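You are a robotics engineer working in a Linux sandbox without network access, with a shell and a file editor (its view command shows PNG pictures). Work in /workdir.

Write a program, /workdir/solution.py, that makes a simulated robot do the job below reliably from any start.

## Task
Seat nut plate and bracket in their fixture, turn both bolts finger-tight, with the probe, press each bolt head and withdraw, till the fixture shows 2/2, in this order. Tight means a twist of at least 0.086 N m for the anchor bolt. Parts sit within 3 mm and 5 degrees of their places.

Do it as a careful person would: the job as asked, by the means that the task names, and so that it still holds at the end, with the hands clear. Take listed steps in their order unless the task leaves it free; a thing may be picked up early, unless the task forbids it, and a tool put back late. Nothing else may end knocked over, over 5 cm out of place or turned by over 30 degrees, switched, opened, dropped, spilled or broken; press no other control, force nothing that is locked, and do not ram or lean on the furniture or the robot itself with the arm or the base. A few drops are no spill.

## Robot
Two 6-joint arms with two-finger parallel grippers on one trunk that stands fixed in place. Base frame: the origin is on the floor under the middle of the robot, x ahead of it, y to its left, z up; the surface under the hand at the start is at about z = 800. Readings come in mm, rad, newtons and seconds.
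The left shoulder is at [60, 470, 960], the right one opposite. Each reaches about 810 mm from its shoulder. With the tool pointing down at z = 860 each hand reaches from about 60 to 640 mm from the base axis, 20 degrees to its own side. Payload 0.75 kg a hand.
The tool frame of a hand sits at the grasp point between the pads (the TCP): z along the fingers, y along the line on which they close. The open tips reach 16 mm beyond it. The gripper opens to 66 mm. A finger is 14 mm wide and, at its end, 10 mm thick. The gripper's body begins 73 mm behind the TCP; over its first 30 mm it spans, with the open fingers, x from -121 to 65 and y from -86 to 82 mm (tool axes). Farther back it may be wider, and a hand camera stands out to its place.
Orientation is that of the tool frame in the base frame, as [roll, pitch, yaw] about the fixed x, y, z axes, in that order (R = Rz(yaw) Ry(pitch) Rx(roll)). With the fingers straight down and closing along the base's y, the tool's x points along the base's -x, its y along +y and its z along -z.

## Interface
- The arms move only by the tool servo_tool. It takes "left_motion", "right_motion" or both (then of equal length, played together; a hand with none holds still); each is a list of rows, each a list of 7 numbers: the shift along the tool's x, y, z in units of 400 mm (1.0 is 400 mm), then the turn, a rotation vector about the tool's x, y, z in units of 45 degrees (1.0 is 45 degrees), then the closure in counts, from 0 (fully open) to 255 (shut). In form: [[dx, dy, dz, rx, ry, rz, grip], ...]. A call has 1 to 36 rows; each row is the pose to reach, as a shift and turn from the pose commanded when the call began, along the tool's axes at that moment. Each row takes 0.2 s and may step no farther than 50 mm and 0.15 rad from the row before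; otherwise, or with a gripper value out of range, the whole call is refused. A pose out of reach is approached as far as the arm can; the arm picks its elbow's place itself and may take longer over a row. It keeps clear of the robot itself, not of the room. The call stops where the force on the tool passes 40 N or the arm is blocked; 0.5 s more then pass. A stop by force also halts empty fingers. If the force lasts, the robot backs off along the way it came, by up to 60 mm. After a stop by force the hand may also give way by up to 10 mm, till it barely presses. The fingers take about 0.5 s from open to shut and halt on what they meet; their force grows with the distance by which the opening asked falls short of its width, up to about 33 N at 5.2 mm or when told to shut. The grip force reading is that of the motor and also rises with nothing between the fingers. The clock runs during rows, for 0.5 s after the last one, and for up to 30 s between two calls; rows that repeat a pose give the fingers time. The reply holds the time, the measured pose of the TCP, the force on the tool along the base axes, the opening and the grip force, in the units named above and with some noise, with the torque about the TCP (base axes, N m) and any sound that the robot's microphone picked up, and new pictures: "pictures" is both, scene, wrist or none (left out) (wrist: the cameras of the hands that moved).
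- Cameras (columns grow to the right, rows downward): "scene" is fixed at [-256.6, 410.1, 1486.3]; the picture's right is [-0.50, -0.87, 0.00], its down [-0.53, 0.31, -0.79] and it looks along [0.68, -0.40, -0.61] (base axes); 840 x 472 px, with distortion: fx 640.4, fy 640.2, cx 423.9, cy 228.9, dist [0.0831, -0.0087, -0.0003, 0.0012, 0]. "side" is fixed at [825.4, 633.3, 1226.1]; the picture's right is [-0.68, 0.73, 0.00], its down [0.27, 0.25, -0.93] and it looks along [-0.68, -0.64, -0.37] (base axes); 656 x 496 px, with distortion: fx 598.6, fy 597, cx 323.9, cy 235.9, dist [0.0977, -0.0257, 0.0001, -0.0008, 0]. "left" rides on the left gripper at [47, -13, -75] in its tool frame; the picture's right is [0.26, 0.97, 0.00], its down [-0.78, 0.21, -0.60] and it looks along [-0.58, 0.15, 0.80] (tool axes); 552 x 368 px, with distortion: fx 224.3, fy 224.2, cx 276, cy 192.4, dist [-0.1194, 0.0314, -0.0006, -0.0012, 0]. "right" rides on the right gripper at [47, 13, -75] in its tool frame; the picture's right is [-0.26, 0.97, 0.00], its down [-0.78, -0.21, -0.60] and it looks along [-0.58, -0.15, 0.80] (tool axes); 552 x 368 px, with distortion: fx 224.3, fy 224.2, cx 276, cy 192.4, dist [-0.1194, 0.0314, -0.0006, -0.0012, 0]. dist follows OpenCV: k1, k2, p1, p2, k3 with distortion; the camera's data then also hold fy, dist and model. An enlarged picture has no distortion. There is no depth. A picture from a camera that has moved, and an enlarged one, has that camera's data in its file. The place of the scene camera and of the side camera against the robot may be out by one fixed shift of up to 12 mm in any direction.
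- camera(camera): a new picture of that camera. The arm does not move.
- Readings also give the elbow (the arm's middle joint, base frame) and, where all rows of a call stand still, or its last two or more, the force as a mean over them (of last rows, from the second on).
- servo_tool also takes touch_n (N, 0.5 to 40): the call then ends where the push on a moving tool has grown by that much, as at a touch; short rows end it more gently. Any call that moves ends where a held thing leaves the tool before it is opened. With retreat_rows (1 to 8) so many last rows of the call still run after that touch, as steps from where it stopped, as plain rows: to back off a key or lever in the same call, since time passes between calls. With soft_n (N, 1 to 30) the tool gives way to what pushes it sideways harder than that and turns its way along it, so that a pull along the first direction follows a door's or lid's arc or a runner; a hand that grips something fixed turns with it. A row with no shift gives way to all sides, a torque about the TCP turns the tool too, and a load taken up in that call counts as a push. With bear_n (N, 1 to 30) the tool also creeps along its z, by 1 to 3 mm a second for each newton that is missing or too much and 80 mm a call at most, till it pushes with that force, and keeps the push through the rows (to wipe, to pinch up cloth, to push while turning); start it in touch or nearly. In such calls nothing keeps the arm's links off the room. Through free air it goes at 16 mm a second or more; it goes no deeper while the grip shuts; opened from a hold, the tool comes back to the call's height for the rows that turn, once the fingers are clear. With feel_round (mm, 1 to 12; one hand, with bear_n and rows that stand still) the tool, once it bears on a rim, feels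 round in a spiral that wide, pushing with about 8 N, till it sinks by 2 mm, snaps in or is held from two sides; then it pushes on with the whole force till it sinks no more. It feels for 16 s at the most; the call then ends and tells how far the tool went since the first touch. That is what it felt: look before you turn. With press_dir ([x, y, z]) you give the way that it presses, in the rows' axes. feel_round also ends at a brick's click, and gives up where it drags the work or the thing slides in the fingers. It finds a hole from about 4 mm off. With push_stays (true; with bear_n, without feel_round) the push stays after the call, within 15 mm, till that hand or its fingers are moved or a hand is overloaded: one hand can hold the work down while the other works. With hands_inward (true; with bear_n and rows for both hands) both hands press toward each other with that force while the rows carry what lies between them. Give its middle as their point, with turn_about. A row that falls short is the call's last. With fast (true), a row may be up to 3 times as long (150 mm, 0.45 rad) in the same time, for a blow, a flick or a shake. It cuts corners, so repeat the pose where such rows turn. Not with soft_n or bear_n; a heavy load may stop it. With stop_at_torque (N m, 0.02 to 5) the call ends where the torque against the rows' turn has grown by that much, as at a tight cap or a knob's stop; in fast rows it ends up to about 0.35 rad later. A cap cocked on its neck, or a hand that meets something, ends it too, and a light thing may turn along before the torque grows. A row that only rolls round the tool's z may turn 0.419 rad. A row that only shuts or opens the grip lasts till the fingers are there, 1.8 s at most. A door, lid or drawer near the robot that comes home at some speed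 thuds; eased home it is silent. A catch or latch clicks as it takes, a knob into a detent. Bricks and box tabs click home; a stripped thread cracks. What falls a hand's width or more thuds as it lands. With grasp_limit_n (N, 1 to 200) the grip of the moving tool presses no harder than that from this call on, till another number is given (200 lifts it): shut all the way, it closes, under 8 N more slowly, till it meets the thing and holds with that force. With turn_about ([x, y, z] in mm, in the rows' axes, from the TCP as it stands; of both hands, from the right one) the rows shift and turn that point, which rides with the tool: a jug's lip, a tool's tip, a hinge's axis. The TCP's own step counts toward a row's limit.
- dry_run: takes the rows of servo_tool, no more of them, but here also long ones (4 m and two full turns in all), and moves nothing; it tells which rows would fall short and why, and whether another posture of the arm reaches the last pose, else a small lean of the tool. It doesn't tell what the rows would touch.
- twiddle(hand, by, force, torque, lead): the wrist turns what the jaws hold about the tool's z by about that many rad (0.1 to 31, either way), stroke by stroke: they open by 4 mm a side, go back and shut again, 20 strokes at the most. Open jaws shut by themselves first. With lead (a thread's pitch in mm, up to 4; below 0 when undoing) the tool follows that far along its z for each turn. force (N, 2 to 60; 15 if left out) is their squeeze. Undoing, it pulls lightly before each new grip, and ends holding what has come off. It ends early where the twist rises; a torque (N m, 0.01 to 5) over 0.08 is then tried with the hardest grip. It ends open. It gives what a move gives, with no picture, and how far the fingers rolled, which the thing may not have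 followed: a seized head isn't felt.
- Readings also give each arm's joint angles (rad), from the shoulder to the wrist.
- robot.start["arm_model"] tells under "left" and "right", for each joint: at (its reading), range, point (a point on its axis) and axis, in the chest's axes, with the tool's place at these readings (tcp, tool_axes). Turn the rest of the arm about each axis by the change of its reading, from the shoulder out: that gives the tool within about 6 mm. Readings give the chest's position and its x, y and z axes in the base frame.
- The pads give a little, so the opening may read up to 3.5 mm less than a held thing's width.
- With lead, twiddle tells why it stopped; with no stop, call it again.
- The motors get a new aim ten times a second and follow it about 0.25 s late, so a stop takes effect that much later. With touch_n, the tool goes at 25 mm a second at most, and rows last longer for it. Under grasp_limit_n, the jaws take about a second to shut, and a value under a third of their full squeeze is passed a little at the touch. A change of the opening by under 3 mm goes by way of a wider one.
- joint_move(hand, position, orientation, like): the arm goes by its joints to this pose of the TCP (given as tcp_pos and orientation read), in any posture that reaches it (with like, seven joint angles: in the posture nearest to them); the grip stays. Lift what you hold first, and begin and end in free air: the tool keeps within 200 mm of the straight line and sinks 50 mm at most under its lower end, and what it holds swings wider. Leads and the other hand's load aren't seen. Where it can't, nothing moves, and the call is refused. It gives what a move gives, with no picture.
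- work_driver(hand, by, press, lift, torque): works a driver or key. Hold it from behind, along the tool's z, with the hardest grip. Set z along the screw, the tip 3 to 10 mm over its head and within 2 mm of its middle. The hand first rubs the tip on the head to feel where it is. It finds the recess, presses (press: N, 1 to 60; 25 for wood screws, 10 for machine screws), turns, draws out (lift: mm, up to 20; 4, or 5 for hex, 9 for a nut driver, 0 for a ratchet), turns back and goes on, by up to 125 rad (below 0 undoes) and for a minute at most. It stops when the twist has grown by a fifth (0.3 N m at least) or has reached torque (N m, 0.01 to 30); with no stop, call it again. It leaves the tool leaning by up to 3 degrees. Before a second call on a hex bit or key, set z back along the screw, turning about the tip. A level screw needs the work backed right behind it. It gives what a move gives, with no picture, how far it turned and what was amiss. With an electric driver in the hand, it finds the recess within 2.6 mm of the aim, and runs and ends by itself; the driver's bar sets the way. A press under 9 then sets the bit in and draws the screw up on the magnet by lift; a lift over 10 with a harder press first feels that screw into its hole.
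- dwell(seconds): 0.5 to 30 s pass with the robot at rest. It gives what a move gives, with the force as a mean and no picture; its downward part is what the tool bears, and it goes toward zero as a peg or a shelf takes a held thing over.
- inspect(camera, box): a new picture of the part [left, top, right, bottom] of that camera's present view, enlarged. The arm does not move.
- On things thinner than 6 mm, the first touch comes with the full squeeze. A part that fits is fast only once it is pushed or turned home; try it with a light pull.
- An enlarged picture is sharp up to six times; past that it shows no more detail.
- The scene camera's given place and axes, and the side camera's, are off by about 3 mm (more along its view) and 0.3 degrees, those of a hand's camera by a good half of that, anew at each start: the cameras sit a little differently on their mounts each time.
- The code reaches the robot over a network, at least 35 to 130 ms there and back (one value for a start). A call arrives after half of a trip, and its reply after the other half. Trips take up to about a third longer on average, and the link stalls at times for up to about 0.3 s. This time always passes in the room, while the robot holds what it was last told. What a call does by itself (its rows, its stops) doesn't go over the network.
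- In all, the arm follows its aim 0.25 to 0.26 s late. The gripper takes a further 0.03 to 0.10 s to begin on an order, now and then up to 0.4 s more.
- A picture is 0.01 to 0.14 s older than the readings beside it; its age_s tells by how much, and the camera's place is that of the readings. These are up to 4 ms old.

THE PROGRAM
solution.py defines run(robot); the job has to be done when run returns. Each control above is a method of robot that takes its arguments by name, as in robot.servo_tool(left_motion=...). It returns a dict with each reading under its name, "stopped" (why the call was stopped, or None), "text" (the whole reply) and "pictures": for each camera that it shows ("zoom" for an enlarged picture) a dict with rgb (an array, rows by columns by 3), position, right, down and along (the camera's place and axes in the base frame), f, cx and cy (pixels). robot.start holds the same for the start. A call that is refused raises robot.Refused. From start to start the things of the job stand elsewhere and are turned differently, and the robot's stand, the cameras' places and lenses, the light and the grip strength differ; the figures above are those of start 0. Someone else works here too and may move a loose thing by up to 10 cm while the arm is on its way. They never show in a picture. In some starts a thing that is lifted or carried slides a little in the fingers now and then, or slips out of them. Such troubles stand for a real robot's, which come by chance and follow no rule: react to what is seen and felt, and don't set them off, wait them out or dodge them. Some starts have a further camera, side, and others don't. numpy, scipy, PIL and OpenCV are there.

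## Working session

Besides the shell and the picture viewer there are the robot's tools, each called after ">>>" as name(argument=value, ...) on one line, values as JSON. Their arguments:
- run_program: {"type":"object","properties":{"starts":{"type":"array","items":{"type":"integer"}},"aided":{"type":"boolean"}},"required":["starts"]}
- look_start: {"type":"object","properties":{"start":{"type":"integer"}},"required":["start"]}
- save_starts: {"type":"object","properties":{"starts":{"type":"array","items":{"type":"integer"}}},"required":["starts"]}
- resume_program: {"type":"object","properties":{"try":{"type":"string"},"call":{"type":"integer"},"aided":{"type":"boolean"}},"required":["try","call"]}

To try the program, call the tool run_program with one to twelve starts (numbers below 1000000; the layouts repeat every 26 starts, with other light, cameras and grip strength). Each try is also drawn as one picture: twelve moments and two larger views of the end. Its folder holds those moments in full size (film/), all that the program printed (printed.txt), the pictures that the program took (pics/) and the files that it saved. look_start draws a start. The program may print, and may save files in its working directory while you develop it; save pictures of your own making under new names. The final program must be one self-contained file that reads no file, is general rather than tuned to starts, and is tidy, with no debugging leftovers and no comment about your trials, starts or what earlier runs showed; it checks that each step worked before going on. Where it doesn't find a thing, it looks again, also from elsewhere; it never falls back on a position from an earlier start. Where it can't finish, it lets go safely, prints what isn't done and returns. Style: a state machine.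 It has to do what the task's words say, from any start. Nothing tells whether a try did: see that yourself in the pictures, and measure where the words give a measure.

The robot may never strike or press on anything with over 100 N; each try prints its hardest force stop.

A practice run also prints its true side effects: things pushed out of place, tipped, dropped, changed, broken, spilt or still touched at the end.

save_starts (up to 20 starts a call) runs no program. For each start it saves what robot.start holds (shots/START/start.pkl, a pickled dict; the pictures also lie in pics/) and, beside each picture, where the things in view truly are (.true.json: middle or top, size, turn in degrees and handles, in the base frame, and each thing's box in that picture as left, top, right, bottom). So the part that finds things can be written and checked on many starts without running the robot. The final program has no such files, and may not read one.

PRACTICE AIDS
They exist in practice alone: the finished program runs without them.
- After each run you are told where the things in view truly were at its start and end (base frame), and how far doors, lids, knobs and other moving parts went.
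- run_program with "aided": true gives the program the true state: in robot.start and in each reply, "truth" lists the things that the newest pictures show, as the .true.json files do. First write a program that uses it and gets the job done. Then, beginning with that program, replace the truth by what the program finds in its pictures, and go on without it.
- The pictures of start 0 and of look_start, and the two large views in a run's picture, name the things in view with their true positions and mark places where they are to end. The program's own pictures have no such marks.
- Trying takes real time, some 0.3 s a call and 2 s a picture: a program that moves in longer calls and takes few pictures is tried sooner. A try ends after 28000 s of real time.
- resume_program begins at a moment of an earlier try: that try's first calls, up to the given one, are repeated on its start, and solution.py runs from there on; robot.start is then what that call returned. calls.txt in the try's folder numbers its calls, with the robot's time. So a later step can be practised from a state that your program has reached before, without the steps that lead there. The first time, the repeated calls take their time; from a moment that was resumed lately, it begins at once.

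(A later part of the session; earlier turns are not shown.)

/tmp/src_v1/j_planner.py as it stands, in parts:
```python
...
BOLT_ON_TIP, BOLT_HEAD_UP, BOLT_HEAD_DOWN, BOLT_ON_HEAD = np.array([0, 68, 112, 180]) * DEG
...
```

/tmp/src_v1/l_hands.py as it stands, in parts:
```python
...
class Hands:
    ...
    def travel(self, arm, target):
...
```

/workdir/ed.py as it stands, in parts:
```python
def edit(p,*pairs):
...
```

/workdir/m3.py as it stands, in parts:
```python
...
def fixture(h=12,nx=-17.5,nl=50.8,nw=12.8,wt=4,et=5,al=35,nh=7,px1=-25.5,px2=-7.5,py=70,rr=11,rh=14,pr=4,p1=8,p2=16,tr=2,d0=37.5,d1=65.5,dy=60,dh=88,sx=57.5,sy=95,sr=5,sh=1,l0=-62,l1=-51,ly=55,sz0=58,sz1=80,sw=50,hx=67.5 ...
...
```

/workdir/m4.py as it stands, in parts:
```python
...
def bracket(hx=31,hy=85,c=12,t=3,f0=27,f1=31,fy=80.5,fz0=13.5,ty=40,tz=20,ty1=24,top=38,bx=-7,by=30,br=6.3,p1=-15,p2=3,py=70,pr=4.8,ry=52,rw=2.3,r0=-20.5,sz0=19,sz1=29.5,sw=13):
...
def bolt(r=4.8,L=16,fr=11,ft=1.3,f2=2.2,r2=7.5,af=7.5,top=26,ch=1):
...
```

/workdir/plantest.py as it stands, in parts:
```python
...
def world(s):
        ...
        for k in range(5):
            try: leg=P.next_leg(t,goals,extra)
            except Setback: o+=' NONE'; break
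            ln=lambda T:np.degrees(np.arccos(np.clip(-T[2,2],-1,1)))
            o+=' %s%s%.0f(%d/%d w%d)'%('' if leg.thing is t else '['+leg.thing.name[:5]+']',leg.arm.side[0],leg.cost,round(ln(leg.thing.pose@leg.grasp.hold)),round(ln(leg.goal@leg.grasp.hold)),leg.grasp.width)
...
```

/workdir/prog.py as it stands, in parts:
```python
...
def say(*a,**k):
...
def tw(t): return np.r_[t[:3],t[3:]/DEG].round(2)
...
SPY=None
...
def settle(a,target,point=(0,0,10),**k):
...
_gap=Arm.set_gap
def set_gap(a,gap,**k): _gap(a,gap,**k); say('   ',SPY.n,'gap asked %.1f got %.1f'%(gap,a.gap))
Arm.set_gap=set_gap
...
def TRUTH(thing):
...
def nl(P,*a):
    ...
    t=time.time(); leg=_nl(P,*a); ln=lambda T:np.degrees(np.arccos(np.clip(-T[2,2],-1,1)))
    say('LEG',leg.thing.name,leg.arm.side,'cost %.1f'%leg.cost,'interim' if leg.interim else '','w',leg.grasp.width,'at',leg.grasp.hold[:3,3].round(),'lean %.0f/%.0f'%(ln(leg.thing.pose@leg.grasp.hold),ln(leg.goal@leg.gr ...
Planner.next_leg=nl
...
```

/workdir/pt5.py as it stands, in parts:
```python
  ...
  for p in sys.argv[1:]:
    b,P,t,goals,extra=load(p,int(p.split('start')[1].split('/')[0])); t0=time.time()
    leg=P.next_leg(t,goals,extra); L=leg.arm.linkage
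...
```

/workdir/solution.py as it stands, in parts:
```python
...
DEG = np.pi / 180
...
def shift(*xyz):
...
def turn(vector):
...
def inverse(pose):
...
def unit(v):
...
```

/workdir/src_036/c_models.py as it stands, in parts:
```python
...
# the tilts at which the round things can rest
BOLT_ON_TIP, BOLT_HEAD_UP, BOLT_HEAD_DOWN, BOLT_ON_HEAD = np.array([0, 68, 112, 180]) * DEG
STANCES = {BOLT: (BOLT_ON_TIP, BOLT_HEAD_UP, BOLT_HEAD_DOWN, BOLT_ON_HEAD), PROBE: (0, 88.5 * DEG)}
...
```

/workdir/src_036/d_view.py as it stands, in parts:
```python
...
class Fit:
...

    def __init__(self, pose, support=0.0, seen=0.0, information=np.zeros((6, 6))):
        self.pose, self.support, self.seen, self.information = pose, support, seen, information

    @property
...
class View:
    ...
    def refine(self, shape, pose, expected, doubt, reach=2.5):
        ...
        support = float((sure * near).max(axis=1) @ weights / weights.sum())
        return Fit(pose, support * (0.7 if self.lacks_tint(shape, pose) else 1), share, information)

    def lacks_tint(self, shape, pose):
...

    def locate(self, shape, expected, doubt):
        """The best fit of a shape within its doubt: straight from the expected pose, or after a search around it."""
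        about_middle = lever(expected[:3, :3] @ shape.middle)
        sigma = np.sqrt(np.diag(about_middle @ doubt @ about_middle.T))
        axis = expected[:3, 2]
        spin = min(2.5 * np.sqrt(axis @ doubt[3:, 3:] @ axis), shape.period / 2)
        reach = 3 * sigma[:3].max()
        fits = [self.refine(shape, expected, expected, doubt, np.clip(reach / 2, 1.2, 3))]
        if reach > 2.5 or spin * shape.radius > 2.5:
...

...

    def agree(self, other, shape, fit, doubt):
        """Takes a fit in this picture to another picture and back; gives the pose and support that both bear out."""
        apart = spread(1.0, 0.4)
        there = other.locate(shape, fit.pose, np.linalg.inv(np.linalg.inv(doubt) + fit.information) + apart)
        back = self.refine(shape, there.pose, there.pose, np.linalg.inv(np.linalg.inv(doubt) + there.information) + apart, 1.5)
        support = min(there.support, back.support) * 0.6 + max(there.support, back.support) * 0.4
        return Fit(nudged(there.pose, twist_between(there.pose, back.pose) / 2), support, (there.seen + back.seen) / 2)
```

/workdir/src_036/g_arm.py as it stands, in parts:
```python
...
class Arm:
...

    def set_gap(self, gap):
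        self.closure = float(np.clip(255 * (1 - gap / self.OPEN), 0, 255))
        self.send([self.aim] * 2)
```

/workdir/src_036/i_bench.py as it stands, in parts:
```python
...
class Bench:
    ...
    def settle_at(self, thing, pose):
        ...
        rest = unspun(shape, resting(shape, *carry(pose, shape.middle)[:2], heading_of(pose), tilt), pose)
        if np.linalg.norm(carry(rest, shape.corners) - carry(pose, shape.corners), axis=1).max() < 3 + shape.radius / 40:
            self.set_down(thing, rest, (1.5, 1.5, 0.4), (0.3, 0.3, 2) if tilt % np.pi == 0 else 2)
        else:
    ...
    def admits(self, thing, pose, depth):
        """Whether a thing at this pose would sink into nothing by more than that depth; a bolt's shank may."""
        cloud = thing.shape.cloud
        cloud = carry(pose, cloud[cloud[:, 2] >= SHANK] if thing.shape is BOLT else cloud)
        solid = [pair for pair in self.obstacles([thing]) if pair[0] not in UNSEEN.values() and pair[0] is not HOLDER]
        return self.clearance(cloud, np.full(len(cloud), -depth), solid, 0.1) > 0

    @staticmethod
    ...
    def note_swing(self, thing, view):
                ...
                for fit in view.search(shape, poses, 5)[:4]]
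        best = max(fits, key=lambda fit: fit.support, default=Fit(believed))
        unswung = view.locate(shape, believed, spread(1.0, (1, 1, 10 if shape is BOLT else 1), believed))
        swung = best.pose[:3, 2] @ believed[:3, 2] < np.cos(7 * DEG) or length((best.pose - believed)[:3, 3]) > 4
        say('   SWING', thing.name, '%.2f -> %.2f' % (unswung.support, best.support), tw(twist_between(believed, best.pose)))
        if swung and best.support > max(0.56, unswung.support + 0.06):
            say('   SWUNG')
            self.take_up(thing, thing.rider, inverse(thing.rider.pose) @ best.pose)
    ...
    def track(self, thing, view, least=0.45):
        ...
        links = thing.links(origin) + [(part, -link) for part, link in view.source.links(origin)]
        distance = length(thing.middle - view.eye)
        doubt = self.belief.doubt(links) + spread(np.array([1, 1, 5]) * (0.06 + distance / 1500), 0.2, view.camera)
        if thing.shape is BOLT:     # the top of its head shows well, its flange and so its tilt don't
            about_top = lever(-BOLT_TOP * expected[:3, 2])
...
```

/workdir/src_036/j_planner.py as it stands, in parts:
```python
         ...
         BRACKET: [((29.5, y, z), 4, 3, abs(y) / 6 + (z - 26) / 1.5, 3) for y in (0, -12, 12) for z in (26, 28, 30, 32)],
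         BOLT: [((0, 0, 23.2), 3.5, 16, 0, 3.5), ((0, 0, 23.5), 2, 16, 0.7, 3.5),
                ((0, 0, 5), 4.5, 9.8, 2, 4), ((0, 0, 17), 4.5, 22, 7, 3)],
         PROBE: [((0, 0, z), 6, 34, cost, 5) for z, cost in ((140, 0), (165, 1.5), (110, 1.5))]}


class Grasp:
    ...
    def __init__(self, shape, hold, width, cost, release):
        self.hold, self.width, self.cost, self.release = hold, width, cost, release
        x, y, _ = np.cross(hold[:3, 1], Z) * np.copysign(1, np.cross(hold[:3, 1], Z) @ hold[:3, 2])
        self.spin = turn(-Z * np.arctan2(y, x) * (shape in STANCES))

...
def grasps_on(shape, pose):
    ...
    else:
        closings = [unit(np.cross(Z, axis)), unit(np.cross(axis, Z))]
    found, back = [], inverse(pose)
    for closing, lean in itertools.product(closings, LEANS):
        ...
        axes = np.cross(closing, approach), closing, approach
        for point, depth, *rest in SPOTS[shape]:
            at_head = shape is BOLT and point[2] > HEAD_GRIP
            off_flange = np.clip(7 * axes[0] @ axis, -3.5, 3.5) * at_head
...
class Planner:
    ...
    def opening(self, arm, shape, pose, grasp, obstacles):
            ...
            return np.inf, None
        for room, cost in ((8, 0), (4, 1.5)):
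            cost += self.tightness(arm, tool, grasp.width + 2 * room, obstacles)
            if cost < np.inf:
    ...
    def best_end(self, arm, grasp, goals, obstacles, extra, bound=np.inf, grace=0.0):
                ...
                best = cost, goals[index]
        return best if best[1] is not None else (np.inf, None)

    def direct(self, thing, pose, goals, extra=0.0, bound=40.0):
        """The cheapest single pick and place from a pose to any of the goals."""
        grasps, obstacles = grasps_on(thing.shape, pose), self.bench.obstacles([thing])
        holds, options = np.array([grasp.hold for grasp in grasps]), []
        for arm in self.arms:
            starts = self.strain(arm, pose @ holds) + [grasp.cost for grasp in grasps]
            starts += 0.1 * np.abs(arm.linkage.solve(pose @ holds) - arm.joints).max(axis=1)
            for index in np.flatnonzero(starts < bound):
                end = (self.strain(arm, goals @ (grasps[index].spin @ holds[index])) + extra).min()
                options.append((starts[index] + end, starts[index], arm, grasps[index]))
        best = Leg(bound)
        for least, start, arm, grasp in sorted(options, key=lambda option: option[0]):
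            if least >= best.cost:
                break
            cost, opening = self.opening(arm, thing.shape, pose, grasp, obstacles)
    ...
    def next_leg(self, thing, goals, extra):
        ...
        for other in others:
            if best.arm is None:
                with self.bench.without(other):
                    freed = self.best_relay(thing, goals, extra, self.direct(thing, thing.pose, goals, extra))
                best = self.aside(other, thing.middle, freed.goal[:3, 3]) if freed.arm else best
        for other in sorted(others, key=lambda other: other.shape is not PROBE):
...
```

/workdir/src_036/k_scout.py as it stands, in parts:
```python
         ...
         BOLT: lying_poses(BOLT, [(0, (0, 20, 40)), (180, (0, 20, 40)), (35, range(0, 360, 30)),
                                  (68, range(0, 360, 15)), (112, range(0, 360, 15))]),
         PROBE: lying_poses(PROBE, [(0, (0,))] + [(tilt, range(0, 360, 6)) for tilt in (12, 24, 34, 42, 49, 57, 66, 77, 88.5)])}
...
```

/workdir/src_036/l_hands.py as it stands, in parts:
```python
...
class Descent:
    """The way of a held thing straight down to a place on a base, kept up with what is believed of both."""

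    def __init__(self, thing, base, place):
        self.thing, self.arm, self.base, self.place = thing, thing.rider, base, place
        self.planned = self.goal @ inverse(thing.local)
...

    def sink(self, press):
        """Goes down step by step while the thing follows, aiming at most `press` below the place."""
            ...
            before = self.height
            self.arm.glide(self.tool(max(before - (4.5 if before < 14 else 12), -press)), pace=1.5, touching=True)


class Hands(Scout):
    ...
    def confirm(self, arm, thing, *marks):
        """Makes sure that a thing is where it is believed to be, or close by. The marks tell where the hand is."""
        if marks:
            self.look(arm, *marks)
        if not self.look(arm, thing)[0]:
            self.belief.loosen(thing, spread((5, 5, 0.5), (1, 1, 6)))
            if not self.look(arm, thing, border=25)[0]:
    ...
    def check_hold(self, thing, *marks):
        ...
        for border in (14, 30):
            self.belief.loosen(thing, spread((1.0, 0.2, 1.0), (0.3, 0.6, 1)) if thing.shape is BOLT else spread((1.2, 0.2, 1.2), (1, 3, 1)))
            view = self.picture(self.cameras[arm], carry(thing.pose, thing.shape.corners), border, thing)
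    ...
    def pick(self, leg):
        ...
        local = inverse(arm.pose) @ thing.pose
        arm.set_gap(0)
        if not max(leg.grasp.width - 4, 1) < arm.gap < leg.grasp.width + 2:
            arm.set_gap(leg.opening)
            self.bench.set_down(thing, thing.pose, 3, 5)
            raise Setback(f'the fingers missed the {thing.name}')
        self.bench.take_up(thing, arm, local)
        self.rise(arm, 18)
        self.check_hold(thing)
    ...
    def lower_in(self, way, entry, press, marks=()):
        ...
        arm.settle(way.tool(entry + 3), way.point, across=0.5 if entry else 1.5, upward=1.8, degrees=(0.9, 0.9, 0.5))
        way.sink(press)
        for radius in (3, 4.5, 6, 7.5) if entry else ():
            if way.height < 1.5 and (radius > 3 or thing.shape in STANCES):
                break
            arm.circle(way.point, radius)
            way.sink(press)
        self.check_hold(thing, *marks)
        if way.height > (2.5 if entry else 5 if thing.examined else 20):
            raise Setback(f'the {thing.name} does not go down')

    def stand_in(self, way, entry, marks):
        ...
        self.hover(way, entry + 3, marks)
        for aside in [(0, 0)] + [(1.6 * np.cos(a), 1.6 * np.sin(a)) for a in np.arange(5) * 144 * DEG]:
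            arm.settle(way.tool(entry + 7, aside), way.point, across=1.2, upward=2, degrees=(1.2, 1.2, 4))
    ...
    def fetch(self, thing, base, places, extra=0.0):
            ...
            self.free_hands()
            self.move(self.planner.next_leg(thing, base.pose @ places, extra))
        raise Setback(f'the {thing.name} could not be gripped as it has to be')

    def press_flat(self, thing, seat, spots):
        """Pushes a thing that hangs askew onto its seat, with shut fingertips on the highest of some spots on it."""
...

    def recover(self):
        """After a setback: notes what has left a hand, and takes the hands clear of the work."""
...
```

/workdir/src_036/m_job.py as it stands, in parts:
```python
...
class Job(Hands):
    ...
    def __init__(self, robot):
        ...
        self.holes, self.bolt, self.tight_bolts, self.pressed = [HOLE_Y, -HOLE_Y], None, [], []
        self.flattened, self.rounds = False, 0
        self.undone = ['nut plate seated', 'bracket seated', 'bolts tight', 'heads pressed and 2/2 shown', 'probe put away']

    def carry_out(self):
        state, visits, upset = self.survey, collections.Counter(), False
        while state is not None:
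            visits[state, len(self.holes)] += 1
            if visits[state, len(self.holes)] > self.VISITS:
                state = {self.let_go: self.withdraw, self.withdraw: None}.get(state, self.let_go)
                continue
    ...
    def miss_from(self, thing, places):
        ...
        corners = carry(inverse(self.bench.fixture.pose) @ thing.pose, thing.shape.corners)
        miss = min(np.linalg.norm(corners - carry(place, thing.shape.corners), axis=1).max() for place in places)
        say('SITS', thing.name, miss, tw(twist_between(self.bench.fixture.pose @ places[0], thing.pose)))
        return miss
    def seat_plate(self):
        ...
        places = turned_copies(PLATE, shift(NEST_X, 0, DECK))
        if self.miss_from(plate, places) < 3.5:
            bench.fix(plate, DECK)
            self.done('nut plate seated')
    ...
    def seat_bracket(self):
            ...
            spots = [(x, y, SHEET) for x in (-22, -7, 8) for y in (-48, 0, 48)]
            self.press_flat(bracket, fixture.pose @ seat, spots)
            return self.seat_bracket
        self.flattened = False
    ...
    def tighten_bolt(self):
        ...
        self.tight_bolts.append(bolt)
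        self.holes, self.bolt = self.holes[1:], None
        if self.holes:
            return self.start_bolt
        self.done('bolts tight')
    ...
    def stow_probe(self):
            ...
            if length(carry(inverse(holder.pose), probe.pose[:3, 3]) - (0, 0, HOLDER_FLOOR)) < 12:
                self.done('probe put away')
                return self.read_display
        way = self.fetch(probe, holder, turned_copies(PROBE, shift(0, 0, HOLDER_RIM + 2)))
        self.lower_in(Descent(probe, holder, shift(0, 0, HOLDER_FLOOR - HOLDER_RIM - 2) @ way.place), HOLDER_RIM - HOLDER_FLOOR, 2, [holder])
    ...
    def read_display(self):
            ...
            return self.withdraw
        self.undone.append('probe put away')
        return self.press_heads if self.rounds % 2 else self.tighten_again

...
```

```bash
cd /workdir; cat > /tmp/e1.py <<'E'
from ed import edit
edit('d_view.py',
("""    def __init__(self, pose, support=0.0, seen=0.0, information=np.zeros((6, 6))):
        self.pose, self.support, self.seen, self.information = pose, support, seen, information
""","""    def __init__(self, pose, support=0.0, seen=0.0, information=np.zeros((6, 6)), outline=0.0):
        self.pose, self.support, self.seen, self.information = pose, support, seen, information
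        self.evidence = (support - 0.3) * outline
"""),
("""        return Fit(pose, support * (0.7 if self.lacks_tint(shape, pose) else 1), share, information)
""","""        return Fit(pose, support * (0.7 if self.lacks_tint(shape, pose) else 1), share, information, weights.sum())
"""),
("""    def locate(self, shape, expected, doubt):
        \"\"\"The best fit of a shape within its doubt: straight from the expected pose, or after a search around it.\"\"\"
        about_middle = lever(expected[:3, :3] @ shape.middle)
""","""    def vagueness(self, shape, pose):
        \"\"\"The doubt that any one picture leaves: mostly in the distance, which it tells only by a thing's size.\"\"\"
        ray = carry(pose, shape.middle) - self.eye
        doubt = spread(0.06 + length(ray) / 1500, 0.2)
        doubt[:3, :3] += np.outer(ray, ray) * (0.004 ** 2 + (0.25 / shape.radius) ** 2)
        return doubt

    def locate(self, shape, expected, doubt):
        \"\"\"The best fit of a shape within its doubt: straight from the expected pose, or after a search around it.\"\"\"
        ray = unit(carry(expected, shape.middle) - self.eye)
        about_middle = cross_matrix(ray) @ lever(expected[:3, :3] @ shape.middle)[:3]
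"""),
("        reach = 3 * sigma[:3].max()\n","        reach = 3 * sigma.max()\n"),
("""        apart = spread(1.0, 0.4)
        there = other.locate(shape, fit.pose, np.linalg.inv(np.linalg.inv(doubt) + fit.information) + apart)
        back = self.refine(shape, there.pose, there.pose, np.linalg.inv(np.linalg.inv(doubt) + there.information) + apart, 1.5)
        support = min(there.support, back.support) * 0.6 + max(there.support, back.support) * 0.4
        return Fit(nudged(there.pose, twist_between(there.pose, back.pose) / 2), support, (there.seen + back.seen) / 2)
""","""        def left_by(view, found):
            return np.linalg.inv(np.linalg.inv(doubt) + found.information) + view.vagueness(shape, found.pose) + spread(0.6, 0.3)
        there = other.locate(shape, fit.pose, left_by(self, fit) + other.vagueness(shape, fit.pose))
        back = self.refine(shape, there.pose, there.pose, left_by(other, there) + self.vagueness(shape, there.pose), 1.5)
        share = left_by(other, there) @ np.linalg.inv(left_by(other, there) + left_by(self, back))
        support = min(there.support, back.support) * 0.6 + max(there.support, back.support) * 0.4
        return Fit(nudged(there.pose, share @ twist_between(there.pose, back.pose)), support, (there.seen + back.seen) / 2)
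"""))
edit('c_models.py',("np.array([0, 68, 112, 180])","np.array([0, 66, 112, 180])"))
edit('k_scout.py',("(68, range(0, 360, 15))","(66, range(0, 360, 15))"))
edit('g_arm.py',("""    def set_gap(self, gap):
        self.closure = float(np.clip(255 * (1 - gap / self.OPEN), 0, 255))
        self.send([self.aim] * 2)""","""    def set_gap(self, gap, force=200):
        self.closure = float(np.clip(255 * (1 - gap / self.OPEN), 0, 255))
        self.send([self.aim] * 2, grasp_limit_n=force)"""))
edit('i_bench.py',
("""        if np.linalg.norm(carry(rest, shape.corners) - carry(pose, shape.corners), axis=1).max() < 3 + shape.radius / 40:
""","""        misses = carry(rest, shape.corners) - carry(pose, shape.corners)
        if np.linalg.norm(misses * (1, 1, 0.65), axis=1).max() < 3 + shape.radius / 40 and abs(tilt - tilt_of(pose)) < 10 * DEG:
"""),
("""        \"\"\"Whether a thing at this pose would sink into nothing by more than that depth; a bolt's shank may.\"\"\"
        cloud = thing.shape.cloud
        cloud = carry(pose, cloud[cloud[:, 2] >= SHANK] if thing.shape is BOLT else cloud)
        solid = [pair for pair in self.obstacles([thing]) if pair[0] not in UNSEEN.values() and pair[0] is not HOLDER]
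        return self.clearance(cloud, np.full(len(cloud), -depth), solid, 0.1) > 0
""","""        \"\"\"Whether a thing at this pose would sink into nothing by more than that depth; a shank may be in a hole.\"\"\"
        for shape, place in self.obstacles([thing]):
            in_hole = thing.shape is BOLT and shape in (PLATE, BRACKET, BLOCK)
            cloud = carry(pose, thing.shape.cloud[thing.shape.cloud[:, 2] >= (SHANK if in_hole else -1)])
            if shape not in (HOLDER, *UNSEEN.values()) and self.clearance(cloud, np.full(len(cloud), -depth), [(shape, place)]) < 0:
                return False
        return True
"""),
("        best = max(fits, key=lambda fit: fit.support, default=Fit(believed))\n","        best = max(fits, key=lambda fit: fit.evidence, default=Fit(believed))\n"),
("""        swung = best.pose[:3, 2] @ believed[:3, 2] < np.cos(7 * DEG) or length((best.pose - believed)[:3, 3]) > 4
        say('   SWING', thing.name, '%.2f -> %.2f' % (unswung.support, best.support), tw(twist_between(believed, best.pose)))
        if swung and best.support > max(0.56, unswung.support + 0.06):
""","""        say('   SWING', thing.name, '%.2f -> %.2f x%.2f' % (unswung.support, best.support, best.evidence / max(unswung.evidence, 1e-3)), tw(twist_between(believed, best.pose)))
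        if best.support > 0.54 and best.evidence > (1.6 if shape is BOLT else 1.25) * unswung.evidence:
"""),
("""        distance = length(thing.middle - view.eye)
        doubt = self.belief.doubt(links) + spread(np.array([1, 1, 5]) * (0.06 + distance / 1500), 0.2, view.camera)
""","""        doubt = self.belief.doubt(links) + view.vagueness(thing.shape, expected)
"""))
edit('j_planner.py',
("""         BOLT: [((0, 0, 23.2), 3.5, 16, 0, 3.5), ((0, 0, 23.5), 2, 16, 0.7, 3.5),
""","""         BOLT: [((0, 0, 23.2), 5.3, 16, -1, 3.5), ((0, 0, 23.2), 3.5, 16, 0, 3.5), ((0, 0, 23.5), 2, 16, 1.2, 3.5),
"""),
("""(110, 1.5))]}
""","""(110, 1.5))]}
END_TO_END = [((0, 0, 13.5), 5, 28.5, 9, 3)]        # serves only to draw a lying bolt away from what it lies beside
"""),
("""        x, y, _ = np.cross(hold[:3, 1], Z) * np.copysign(1, np.cross(hold[:3, 1], Z) @ hold[:3, 2])
""","""        self.endwise, across = abs(hold[2, 1]) > 0.7, np.cross(hold[:3, 1], Z)
        x, y, _ = hold[:3, 2] if self.endwise else across * np.copysign(1, across @ hold[:3, 2])
"""),
("""        closings = [unit(np.cross(Z, axis)), unit(np.cross(axis, Z))]
""","""        across = unit(np.cross(Z, axis))
        closings = [across, -across] + [np.cross(across, Z), np.cross(Z, across)] * (shape is BOLT)
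"""),
("        for point, depth, *rest in SPOTS[shape]:\n","        for point, depth, *rest in END_TO_END if abs(closing @ axis) > 0.7 else SPOTS[shape]:\n"),
("        for room, cost in ((8, 0), (4, 1.5)):\n","        for room, cost in ((8, 0), (4, 1.5), (2.5, 6)):\n"))
edit('l_hands.py',
("""    \"\"\"The way of a held thing straight down to a place on a base, kept up with what is believed of both.\"\"\"
""","""    \"\"\"The way of a held thing straight down to a place on a base, kept up with what is believed of both.\"\"\"
    RINGS = [(radius * np.cos(angle), radius * np.sin(angle))
             for radius, count in ((1.8, 5), (3.6, 9)) for angle in np.arange(count) * 4 * np.pi / count]
"""),
("""    def sink(self, press):""","""    def sink(self, entry, press, aside=(0, 0)):"""),
("""            self.arm.glide(self.tool(max(before - (4.5 if before < 14 else 12), -press)), pace=1.5, touching=True)
""","""            stride = 12 if 14 < before < entry - 10 else 4.5
            self.arm.glide(self.tool(max(before - stride, -press), aside), pace=1.5, touching=True)
"""),
("spread((1.0, 0.2, 1.0), (0.3, 0.6, 1)) if","spread((0.7, 0.15, 0.7), (0.3, 0.6, 1)) if"),
("""        arm.set_gap(0)
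        if not max(leg.grasp.width - 4, 1) < arm.gap < leg.grasp.width + 2:
            arm.set_gap(leg.opening)
            self.bench.set_down(thing, thing.pose, 3, 5)
            raise Setback(f'the fingers missed the {thing.name}')
        self.bench.take_up(thing, arm, local)
""","""        for force in (5, 15, 200) if thing.shape is BOLT else (200,):       # a sudden grip may shoot a bolt away
            arm.set_gap(0, force)
            if not max(leg.grasp.width - 4, 1) < arm.gap < leg.grasp.width + 2:
                arm.set_gap(leg.opening)
                self.bench.set_down(thing, thing.pose, 3, 5)
                raise Setback(f'the fingers missed the {thing.name}')
        self.bench.take_up(thing, arm, local)
        thing.examined = not leg.grasp.endwise
"""),
("""        if marks:
            self.look(arm, *marks)
        for border in (14, 30):
""","""        if marks:
            self.look(arm, *marks)
        for border in (14, 30) if thing.examined else ():
"""),
("""        \"\"\"Brings a held thing down to its place through a rim; it is swung round wherever it catches.\"\"\"""",
"""        \"\"\"Brings a held thing down to its place, through a rim that lies `entry` above it.\"\"\""""),
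("""        way.sink(press)
        for radius in (3, 4.5, 6, 7.5) if entry else ():
            if way.height < 1.5 and (radius > 3 or thing.shape in STANCES):
                break
            arm.circle(way.point, radius)
            way.sink(press)
        self.check_hold(thing, *marks)
        if way.height > (2.5 if entry else 5 if thing.examined else 20):
            raise Setback(f'the {thing.name} does not go down')
""","""        way.sink(entry, press)
        if entry and thing.shape is PROBE:
            self.peck(way, entry, press, marks)
        elif entry:
            self.jiggle(way, entry, press)
        self.check_hold(thing, *marks)
        if way.height > (2.5 if entry else 5 if thing.examined else 20):
            raise Setback(f'the {thing.name} does not go down')

    @staticmethod
    def jiggle(way, entry, press):
        \"\"\"Swings a flat thing round in widening circles till it no longer catches.\"\"\"
        for radius in (3, 4.5, 6, 7.5):
            way.arm.circle(way.point, radius)
            way.sink(entry, press)
            if way.height < 1.5:
                break

    def peck(self, way, entry, press, marks):
        \"\"\"A long thing that catches would swing in the fingers if it were dragged, so it is lifted and set beside.\"\"\"
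        for count, aside in enumerate([(0, 0)] + way.RINGS):
            if way.height < 2.5:
                break
            say('   PECK', np.round(aside, 1), tw(twist_between(way.goal, way.thing.pose)), TRUTH(way.thing))
            way.arm.glide(shift(0, 0, 4.5) @ way.arm.pose, pace=2, touching=True)
            if count % 3 == 0:
                self.check_hold(way.thing, *marks)
            way.arm.glide(way.tool(way.height - 1, aside), pace=2, touching=True)
            way.arm.nudge(way.tool(way.height - 0.5, aside), way.point, touching=True)
            way.sink(entry, press, aside)
"""),
("for aside in [(0, 0)] + [(1.6 * np.cos(a), 1.6 * np.sin(a)) for a in np.arange(5) * 144 * DEG]:","for aside in [(0, 0)] + way.RINGS[:5]:"))
edit('m_job.py',
("""        self.flattened, self.rounds = False, 0
""","""        self.flattened, self.rounds, self.visits = False, 0, collections.Counter()
"""),
("'probe put away']\n","'probe in its holder']\n"),
("        state, visits, upset = self.survey, collections.Counter(), False\n","        state, upset = self.survey, False\n"),
("""            visits[state, len(self.holes)] += 1
            if visits[state, len(self.holes)] > self.VISITS:
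""","""            self.visits[state] += 1
            if self.visits[state] > self.VISITS:
"""),
("""        \"\"\"How far a thing's corners lie from the nearest of some places on the fixture.\"\"\"""",
"""        \"\"\"How far a thing's corners lie beside or above the nearest of some places on the fixture.\"\"\""""),
("""        miss = min(np.linalg.norm(corners - carry(place, thing.shape.corners), axis=1).max() for place in places)
""","""        misses = [np.maximum(corners - carry(place, thing.shape.corners), (-np.inf, -np.inf, 0)) for place in places]
        miss = np.linalg.norm(misses, axis=2).max(axis=1).min()
"""),
("        if self.miss_from(plate, places) < 3.5:\n","        if self.miss_from(plate, places) < 3.2:\n"),
("""        self.holes, self.bolt = self.holes[1:], None
""","""        self.holes, self.bolt = self.holes[1:], None
        self.visits.clear()
"""),
("                self.done('probe put away')\n                return self.read_display\n","""                self.done('probe in its holder')
                return self.read_display
        if self.visits[self.stow_probe] > 4:
            self.free_hands()
            return self.read_display
"""),
("        self.undone.append('probe put away')\n","        self.undone = ['heads pressed and 2/2 shown', 'probe in its holder']\n        self.visits.clear()\n"))
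E
python /tmp/e1.py && python mk.py abcdefghijklm prog.py test10.py && python -c "exec(open('solution.py').read())" && cat > cover.py <<'E'
from plantest import *
rng=np.random.default_rng(int(sys.argv[1])); n=0; res=collections.Counter()
t00=time.time()
while time.time()-t00<float(sys.argv[2]):
    s=int(rng.integers(26)); b,P=world(s); F=b.fixture.pose
    for t,rel in ((b.plate,shift(NEST_X,0,DECK)),(b.bracket,shift(BRACKET_X,0,REST))): t.local=F@rel; b.loose.remove(t)
    b.fixture.shape=LOADED_FIXTURE; t=b.bolts[0]
    if not t.found: continue
    for k in range(6):
        while 1:
            x,y=carry(F,(rng.uniform(-105,150),rng.uniform(-330,330),0))[:2]
            t.local=resting(BOLT,x,y,rng.uniform(0,6.28),rng.choice([66,112])*DEG)
            cl=carry(t.pose,BOLT.cloud); c=b.clearance(cl,np.zeros(len(cl)),[o for o in b.obstacles([t]) if o[0] is not FURNITURE],40)
            if 0<c<25 and b.admits(t,t.pose,1): break
        gs=grasps_on(BOLT,t.pose); ob=b.obstacles([t]); ok=set()
        for a in P.arms:
            st=P.strain(a,t.pose@np.array([g.hold for g in gs]))
            for i in np.argsort(st):
                key='end' if gs[i].endwise else 'side'
                if st[i]<25 and key not in ok and P.opening(a,BOLT,t.pose,gs[i],ob)[0]<np.inf: ok.add(key)
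        r='side' if 'side' in ok else 'end' if ok else 'NONE'; res[r]+=1
        if r=='NONE': print(s,'rel',carry(inverse(F),t.middle),'base',t.middle,'tilt %.0f head %.0f clear %.0f'%(tilt_of(t.pose)/DEG,heading_of(t.pose)/DEG,c),flush=True)
print(res)
E
export OMP_NUM_THREADS=1; sed -i "s/int(p.split('start')\[1\].split('\/')\[0\])/int(p.split('start')[1].split('\/')[0])%26/" pt5.py; (python cover.py 1 150 > /tmp/c1.txt 2>&1 &); timeout 500 python pt5.py runs/036_start52/leg351.pkl runs/036_start55/leg375.pkl runs/036_start52/leg311.pkl; sleep 60; cat /tmp/c1.txt
```

```text
runs/036_start52/leg351.pkl second bolt left 21.9 True spare 106.0 264.0 258.0 23s
runs/036_start55/leg375.pkl second bolt right 24.5 True spare 241.0 219.0 214.0 23s
runs/036_start52/leg311.pkl second bolt left 14.8 True spare 134.0 269.0 265.0 47s
12 rel [80. 27. 12.] base [437.  17. 812.] tilt 112 head 100 clear 1
12 rel [-89.  93.   9.] base [268.  83. 809.] tilt 66 head -53 clear 8
18 rel [  95. -135.   12.] base [453. -95. 812.] tilt 112 head -83 clear 6
18 rel [110. -73.   9.] base [468. -33. 809.] tilt 66 head -9 clear 10
0 rel [ 86. -38.   9.] base [444. 102. 809.] tilt 66 head 75 clear 9
0 rel [82. 67. 12.] base [440. 207. 812.] tilt 112 head 103 clear 3
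0 rel [  95. -164.   12.] base [453. -24. 812.] tilt 112 head 27 clear 0
12 rel [ -50. -117.    9.] base [ 307. -127.  809.] tilt 66 head -165 clear 3
12 rel [  52. -305.   12.] base [ 409. -315.  812.] tilt 112 head 33 clear 7
12 rel [ 113. -184.   12.] base [ 470. -194.  812.] tilt 112 head 60 clear 12
9 rel [96.  1. 12.] base [454.  91. 812.] tilt 112 head 81 clear 11
9 rel [ -86. -284.    9.] base [ 272. -194.  809.] tilt 66 head 32 clear 6
13 rel [117. -77.   9.] base [574. -87. 809.] tilt 66 head -179 clear 21
13 rel [ 96. -93.  12.] base [ 553. -103.  812.] tilt 112 head -165 clear 1
13 rel [-80.   9.   9.] base [377.  -1. 809.] tilt 66 head -75 clear 1
24 rel [ -20. -120.   12.] base [438. -80. 812.] tilt 112 head -75 clear 2
24 rel [ 83. -86.   9.] base [541. -46. 809.] tilt 66 head 107 clear 5
24 rel [  -6. -219.   12.] base [ 452. -179.  812.] tilt 112 head 27 clear 2
22 rel [-77.  29.   9.] base [281. 169. 809.] tilt 66 head -135 clear 0
22 rel [ 117. -151.   12.] base [475. -11. 812.] tilt 112 head -121 clear 12
10 rel [ 102. -239.    9.] base [460.   1. 809.] tilt 66 head 166 clear 5
10 rel [109. -30.   9.] base [467. 210. 809.] tilt 66 head -144 clear 2
0 rel [-89. -85.   9.] base [269.  55. 809.] tilt 66 head -49 clear 8
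11 rel [88. 54.  9.] base [446.  44. 809.] tilt 66 head -165 clear 7
11 rel [127.  77.   9.] base [485.  67. 809.] tilt 66 head 70 clear 14
11 rel [85. 22.  9.] base [443.  12. 809.] tilt 66 head -9 clear 5
22 rel [  96. -198.   12.] base [454. -58. 812.] tilt 112 head 6 clear 1
22 rel [-83.  38.  12.] base [275. 178. 812.] tilt 112 head 113 clear 7
9 rel [ -82. -283.    9.] base [ 276. -193.  809.] tilt 66 head -131 clear 7
9 rel [ -25. -271.    9.] base [ 333. -181.  809.] tilt 66 head 141 clear 4
21 rel [-100. -264.    9.] base [ 258. -174.  809.] tilt 66 head -171 clear 10
15 rel [ 133. -133.    9.] base [ 490. -293.  809.] tilt 66 head -166 clear 10
20 rel [78. 87. 12.] base [435. -73. 812.] tilt 112 head -25 clear 0
0 rel [ -52. -120.   12.] base [306.  20. 812.] tilt 112 head -158 clear 7
0 rel [101. -39.  12.] base [459. 101. 812.] tilt 112 head -104 clear 19
0 rel [-10. 124.   9.] base [348. 264. 809.] tilt 66 head -144 clear 6
0 rel [ 83. 105.   9.] base [441. 245. 809.] tilt 66 head -102 clear 5
20 rel [ -50. -115.    9.] base [ 307. -275.  809.] tilt 66 head -159 clear 1
20 rel [103.  17.   9.] base [ 460. -143.  809.] tilt 66 head -30 clear 20
1 rel [ 113. -238.   12.] base [ 521. -248.  812.] tilt 112 head -129 clear 7
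19 rel [-84.  50.   9.] base [ 273. -110.  809.] tilt 66 head 28 clear 3
19 rel [  96. -189.   12.] base [ 453. -349.  812.] tilt 112 head 37 clear 1
19 rel [ 110. -200.    9.] base [ 467. -360.  809.] tilt 66 head -160 clear 3
5 rel [ -25. -206.    9.] base [ 333. -166.  809.] tilt 66 head 79 clear 2
5 rel [ 84. -40.  12.] base [442.  -0. 812.] tilt 112 head 25 clear 4
5 rel [100.  10.   9.] base [458.  50. 809.] tilt 66 head -149 clear 18
2 rel [-88. -70.   9.] base [319. -80. 809.] tilt 66 head 42 clear 6
2 rel [100.  17.  12.] base [507.   7. 812.] tilt 112 head -26 clear 20
2 rel [92. 38.  9.] base [499.  28. 809.] tilt 66 head 30 clear 14
2 rel [  88. -244.   12.] base [ 495. -254.  812.] tilt 112 head 73 clear 4
25 rel [ -38. -116.    9.] base [320.  24. 809.] tilt 66 head -163 clear 2
25 rel [ -1. 120.   9.] base [357. 260. 809.] tilt 66 head -59 clear 1
3 rel [   7. -117.    9.] base [365. -77. 809.] tilt 66 head -41 clear 3
20 rel [90. 54.  9.] base [ 447. -106.  809.] tilt 66 head 145 clear 8
20 rel [78. 86. 12.] base [435. -74. 812.] tilt 112 head 7 clear 0
20 rel [-11. 113.  12.] base [346. -47. 812.] tilt 112 head 142 clear 1
24 rel [126. 155.   9.] base [584. 195. 809.] tilt 66 head -6 clear 6
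24 rel [  84. -107.    9.] base [542. -67. 809.] tilt 66 head 138 clear 3
24 rel [ 104. -205.   12.] base [ 562. -165.  812.] tilt 112 head -49 clear 4
8 rel [  74. -129.    9.] base [432.  11. 809.] tilt 66 head -49 clear 12
8 rel [99. 23. 12.] base [457. 163. 812.] tilt 112 head -60 clear 23
8 rel [84. 10. 12.] base [442. 150. 812.] tilt 112 head 63 clear 8
12 rel [  59. -326.   12.] base [ 416. -336.  812.] tilt 112 head -128 clear 23
17 rel [ 136. -251.    9.] base [ 594. -311.  809.] tilt 66 head 18 clear 1
17 rel [ 88. -48.   9.] base [ 546. -108.  809.] tilt 66 head -125 clear 7
17 rel [102.  79.  12.] base [560.  19. 812.] tilt 112 head -137 clear 20
21 rel [ -79. -250.   12.] base [ 279. -160.  812.] tilt 112 head 37 clear 4
24 rel [105. 110.  12.] base [563. 150. 812.] tilt 112 head -15 clear 6
24 rel [104. 181.   9.] base [562. 221. 809.] tilt 66 head 157 clear 23
24 rel [139. 172.   9.] base [597. 212. 809.] tilt 66 head 16 clear 24
24 rel [ -73. -229.    9.] base [ 385. -189.  809.] tilt 66 head -30 clear 1
Counter({'side': 147, 'NONE': 71, 'end': 16})
```

```bash
cd /workdir; cat > /tmp/e2.py <<'E'
from ed import edit
s=open('src/l_hands.py').read()
a=s.index("    def press_flat("); b=s.index("    def recover(")
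s=s[:a]+'''    def push(self, thing, strokes):
        """Presses the shut fingertips on a thing, along the best of some strokes: each a cost, a first and a last point."""
        before = thing.middle
        arm, first, last = self.planner.pushing(thing, strokes)
        arm.set_gap(0)
        self.travel(arm, shift(0, 0, 25) @ first)
        self.confirm(arm, thing)
        moved, thing.examined = shift(thing.middle - before), False
        arm.settle(shift(0, 0, 10) @ moved @ first, across=1.5, upward=1.5, degrees=3)
        for tool, up, pace in ((first, -3, 2), (last, -3, 2), (last, 45, 6)):
            arm.glide(shift(0, 0, up) @ moved @ tool, pace, touching=up < 0)

    def rake(self, bolt):
        """Draws a bolt that no grip gets at toward more room."""
        cloud, back = carry(bolt.pose, bolt.shape.cloud), inverse(self.bench.fixture.pose)
        top, obstacles = cloud[cloud[:, 2].argmax()], [pair for pair in self.bench.obstacles([bolt]) if pair[0] is not FURNITURE]
        strokes = []
        for pull in (carry(turn(Z * heading), 35 * X) for heading in np.arange(12) * 30 * DEG):
            rooms = [self.bench.clearance(cloud + share * pull + Z, np.zeros(len(cloud)), obstacles, 40) for share in (0.3, 0.6, 1)]
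            depth = carry(back, top + pull)[0]
            if min(rooms) > -1 and (depth > FRONT + 35 or pull[0] > 0) and (depth < BACK - 20 or pull[0] < 0):
                strokes.append((-rooms[-1] / 3, top, top + pull))
        self.push(bolt, strokes)

'''+s[b:]
open('src/l_hands.py','w').write(s)
edit('l_hands.py',("""            self.move(self.planner.next_leg(thing, base.pose @ places, extra))
""","""            leg = self.planner.next_leg(thing, base.pose @ places, extra)
            if leg.arm is not None:
                self.move(leg)
            elif thing.shape is BOLT:
                self.rake(thing)
            else:
                thing.examined = False
                break
"""))
edit('j_planner.py',("""        if best.arm is None:
            raise Setback(f'there is no way to grip the {thing.name}')
        return best
""","""        return best

    def pushing(self, thing, strokes):
        \"\"\"The arm, and the first and last pose of its shut fingers, for the best of some strokes that has room.\"\"\"
        obstacles, options = self.bench.obstacles([thing]), []
        attitudes = np.array([turn(Z * heading) @ turn(Y * lean) @ DOWN @ shift(0, 0, -TIPS + 6 * np.sin(-abs(lean)))
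                              for heading in np.arange(12) * 30 * DEG for lean in LEANS[4:13]])
        for arm, (cost, first, last) in itertools.product(self.arms, strokes):
            ends = shift(first) @ attitudes, shift(last) @ attitudes
            costs = cost + np.maximum(*(self.strain(arm, tools, upright=3) for tools in ends))
            options += [(cost, arm, *tools) for cost, *tools in zip(costs, *ends) if cost < np.inf]
        for _, arm, *tools in sorted(options, key=lambda option: option[0]):
            if all(self.room(arm, arm.linkage.solve(shift(0, 0, 3) @ tool), 0, obstacles, enough=1) > 0.5 for tool in tools):
                return arm, *tools
        raise Setback(f'no finger gets at the {thing.name}')
"""),("-TIPS + 6 * np.sin(-abs(lean))","-TIPS - 4 * np.sin(abs(lean))"))
edit('m_job.py',("""            self.press_flat(bracket, fixture.pose @ seat, spots)
""","""            self.push(bracket, [(then[2] - now[2], now, np.r_[now[:2], then[2]])
                                for now, then in zip(carry(bracket.pose, spots), carry(fixture.pose @ seat, spots))])
"""))
edit('prog.py',("""    say('LEG',leg.thing.name""","""    if leg.arm is None: say('LEG NONE','%.1fs'%(time.time()-t)); return leg
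    say('LEG',leg.thing.name"""),("say('   ',SPY.n,'gap asked %.1f got %.1f'%(gap,a.gap))","say('   ',SPY.n,'gap asked %.1f got %.1f'%(gap,a.gap),*p)"),("def set_gap(a,gap,**k): _gap(a,gap,**k);","def set_gap(a,gap,*p): _gap(a,gap,*p);"))
edit('plantest.py',("""            try: leg=P.next_leg(t,goals,extra)
            except Setback: o+=' NONE'; break
""","""            leg=P.next_leg(t,goals,extra)
            if leg.arm is None: o+=' NONE'; break
"""))
E
python /tmp/e2.py; cat test10.py; cat > test11.py <<'E'
import os
class Trial(Job):
    MODE=None
    def survey(self):
        nxt=Job.survey(self); b=self.bench; P=self.planner; mode,self.MODE=self.MODE,None
        def lay(t,tilt):
            places,costs=P.free_places(t,tilt); leg=P.direct(t,t.pose,places,costs); leg.interim=True
            say('LAY',t.name,leg.cost); self.move(leg)
        if mode=='flat': lay(b.probe,88.5*DEG)
        if mode in('end','rake'):
            t=min(b.bolts,key=lambda t:t.middle[0]+tilt_of(t.pose)*-100)
            if tilt_of(t.pose)<.5: lay(t,BOLT_HEAD_UP)
            for k in range(2):
                if mode=='rake':
                    say('RAKE',t.middle); self.rake(t); self.locate(t)
                else:
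                    keep,SPOTS[BOLT]=SPOTS[BOLT],[]
                    try: leg=P.aside(t,t.middle)
                    finally: SPOTS[BOLT]=keep
                    say('END',leg.cost); self.move(leg)
        return nxt
def test(robot):
    s=int(os.getcwd().split('start')[-1]) if 'start' in os.getcwd() else -1
    j=Trial(robot); j.MODE=MODES.get(s); say('MODE',s,j.MODE,os.getcwd()); j.carry_out()
MODES={59:'flat',64:'flat',66:'end',78:'end',60:'rake',62:'rake'}
E
python mk.py abcdefghijklm prog.py test11.py; python -c "exec(open('solution.py').read())"; grep -rn "getcwd\|cwd" test*.py | head -3; ls runs/036_start52 | grep -v "^f[0-9]\|^leg"; cat > rakeplan.py <<'E'
from plantest import *
exec(src('k','l'))
rng=np.random.default_rng(1)
import re
for l in open('/tmp/c1.txt'):
    m=re.match(r'(\d+) rel .* base \[(.*)\] tilt (\d+) head (\S+)',l)
    if not m: continue
    b,P=world(int(m[1])); F=b.fixture.pose
    for t,rel in ((b.plate,shift(NEST_X,0,DECK)),(b.bracket,shift(BRACKET_X,0,REST))): t.local=F@rel; b.loose.remove(t)
    b.fixture.shape=LOADED_FIXTURE; t=b.bolts[0]; x,y,z=map(float,m[2].split()); t.local=resting(BOLT,x,y,float(m[4])*DEG,float(m[3])*DEG)
    H=Hands.__new__(Hands); H.bench=b; H.planner=P; t0=time.time()
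    def push(th,st):
        try: a,f,la=P.pushing(th,st); print('ok',end=' ')
        except Setback: print('NO',len(st),l[:40],end=' ')
    H.push=push; H.rake(t); print('%.0fs'%(time.time()-t0),end='; ',flush=True)
E
timeout 400 python rakeplan.py
```

```text
def test(robot): Job(robot).carry_out(); say('END',SPY.n)
test11.py:23:    s=int(os.getcwd().split('start')[-1]) if 'start' in os.getcwd() else -1
test11.py:24:    j=Trial(robot); j.MODE=MODES.get(s); say('MODE',s,j.MODE,os.getcwd()); j.carry_out()
calls.txt
film
film.png
log.txt
pics
printed.txt
solution.py
NO 7 12 rel [80. 27. 12.] base [437.  17. 812 2s; ok 0s; NO 7 18 rel [  95. -135.   12.] base [453. -9 2s; NO 3 18 rel [110. -73.   9.] base [468. -33.  1s; NO 5 0 rel [ 86. -38.   9.] base [444. 102. 8 1s; ok 0s; ok 0s; ok 0s; NO 8 12 rel [  52. -305.   12.] base [ 409. - 3s; ok 0s; ok 0s; NO 4 9 rel [ -86. -284.    9.] base [ 272. -1 2s; ok 0s; NO 9 13 rel [ 96. -93.  12.] base [ 553. -103 1s; ok 0s; ok 0s; ok 0s; ok 0s; ok 0s; ok 0s; ok 0s; ok 0s; ok 0s; NO 5 11 rel [88. 54.  9.] base [446.  44. 809 2s; NO 5 11 rel [127.  77.   9.] base [485.  67.  2s; NO 7 11 rel [85. 22.  9.] base [443.  12. 809 2s; ok 0s; ok 0s; NO 3 9 rel [ -82. -283.    9.] base [ 276. -1 1s; NO 7 9 rel [ -25. -271.    9.] base [ 333. -1 3s; NO 3 21 rel [-100. -264.    9.] base [ 258. - 1s; ok 1s; ok 0s; ok 0s; NO 6 0 rel [101. -39.  12.] base [459. 101. 8 2s; ok 0s; ok 0s; ok 0s; NO 4 20 rel [103.  17.   9.] base [ 460. -143 1s; NO 5 1 rel [ 113. -238.   12.] base [ 521. -2 2s; ok 0s; ok 0s; ok 0s; ok 0s; NO 7 5 rel [ 84. -40.  12.] base [442.  -0. 8 1s; ok 0s; ok 0s; ok 0s; ok 0s; ok 1s; ok 0s; ok 0s; ok 0s; NO 7 20 rel [90. 54.  9.] base [ 447. -106.   2s; ok 0s; ok 0s; NO 2 24 rel [126. 155.   9.] base [584. 195.  0s; ok 0s; ok 0s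; ok 0s; ok 0s; ok 1s; ok 2s; NO 2 17 rel [ 136. -251.    9.] base [ 594. - 0s; NO 7 17 rel [ 88. -48.   9.] base [ 546. -108 1s; ok 0s; NO 1 21 rel [ -79. -250.   12.] base [ 279. - 0s; NO 6 24 rel [105. 110.  12.] base [563. 150.  1s; ok 1s; ok 0s; ok 0s; 
```

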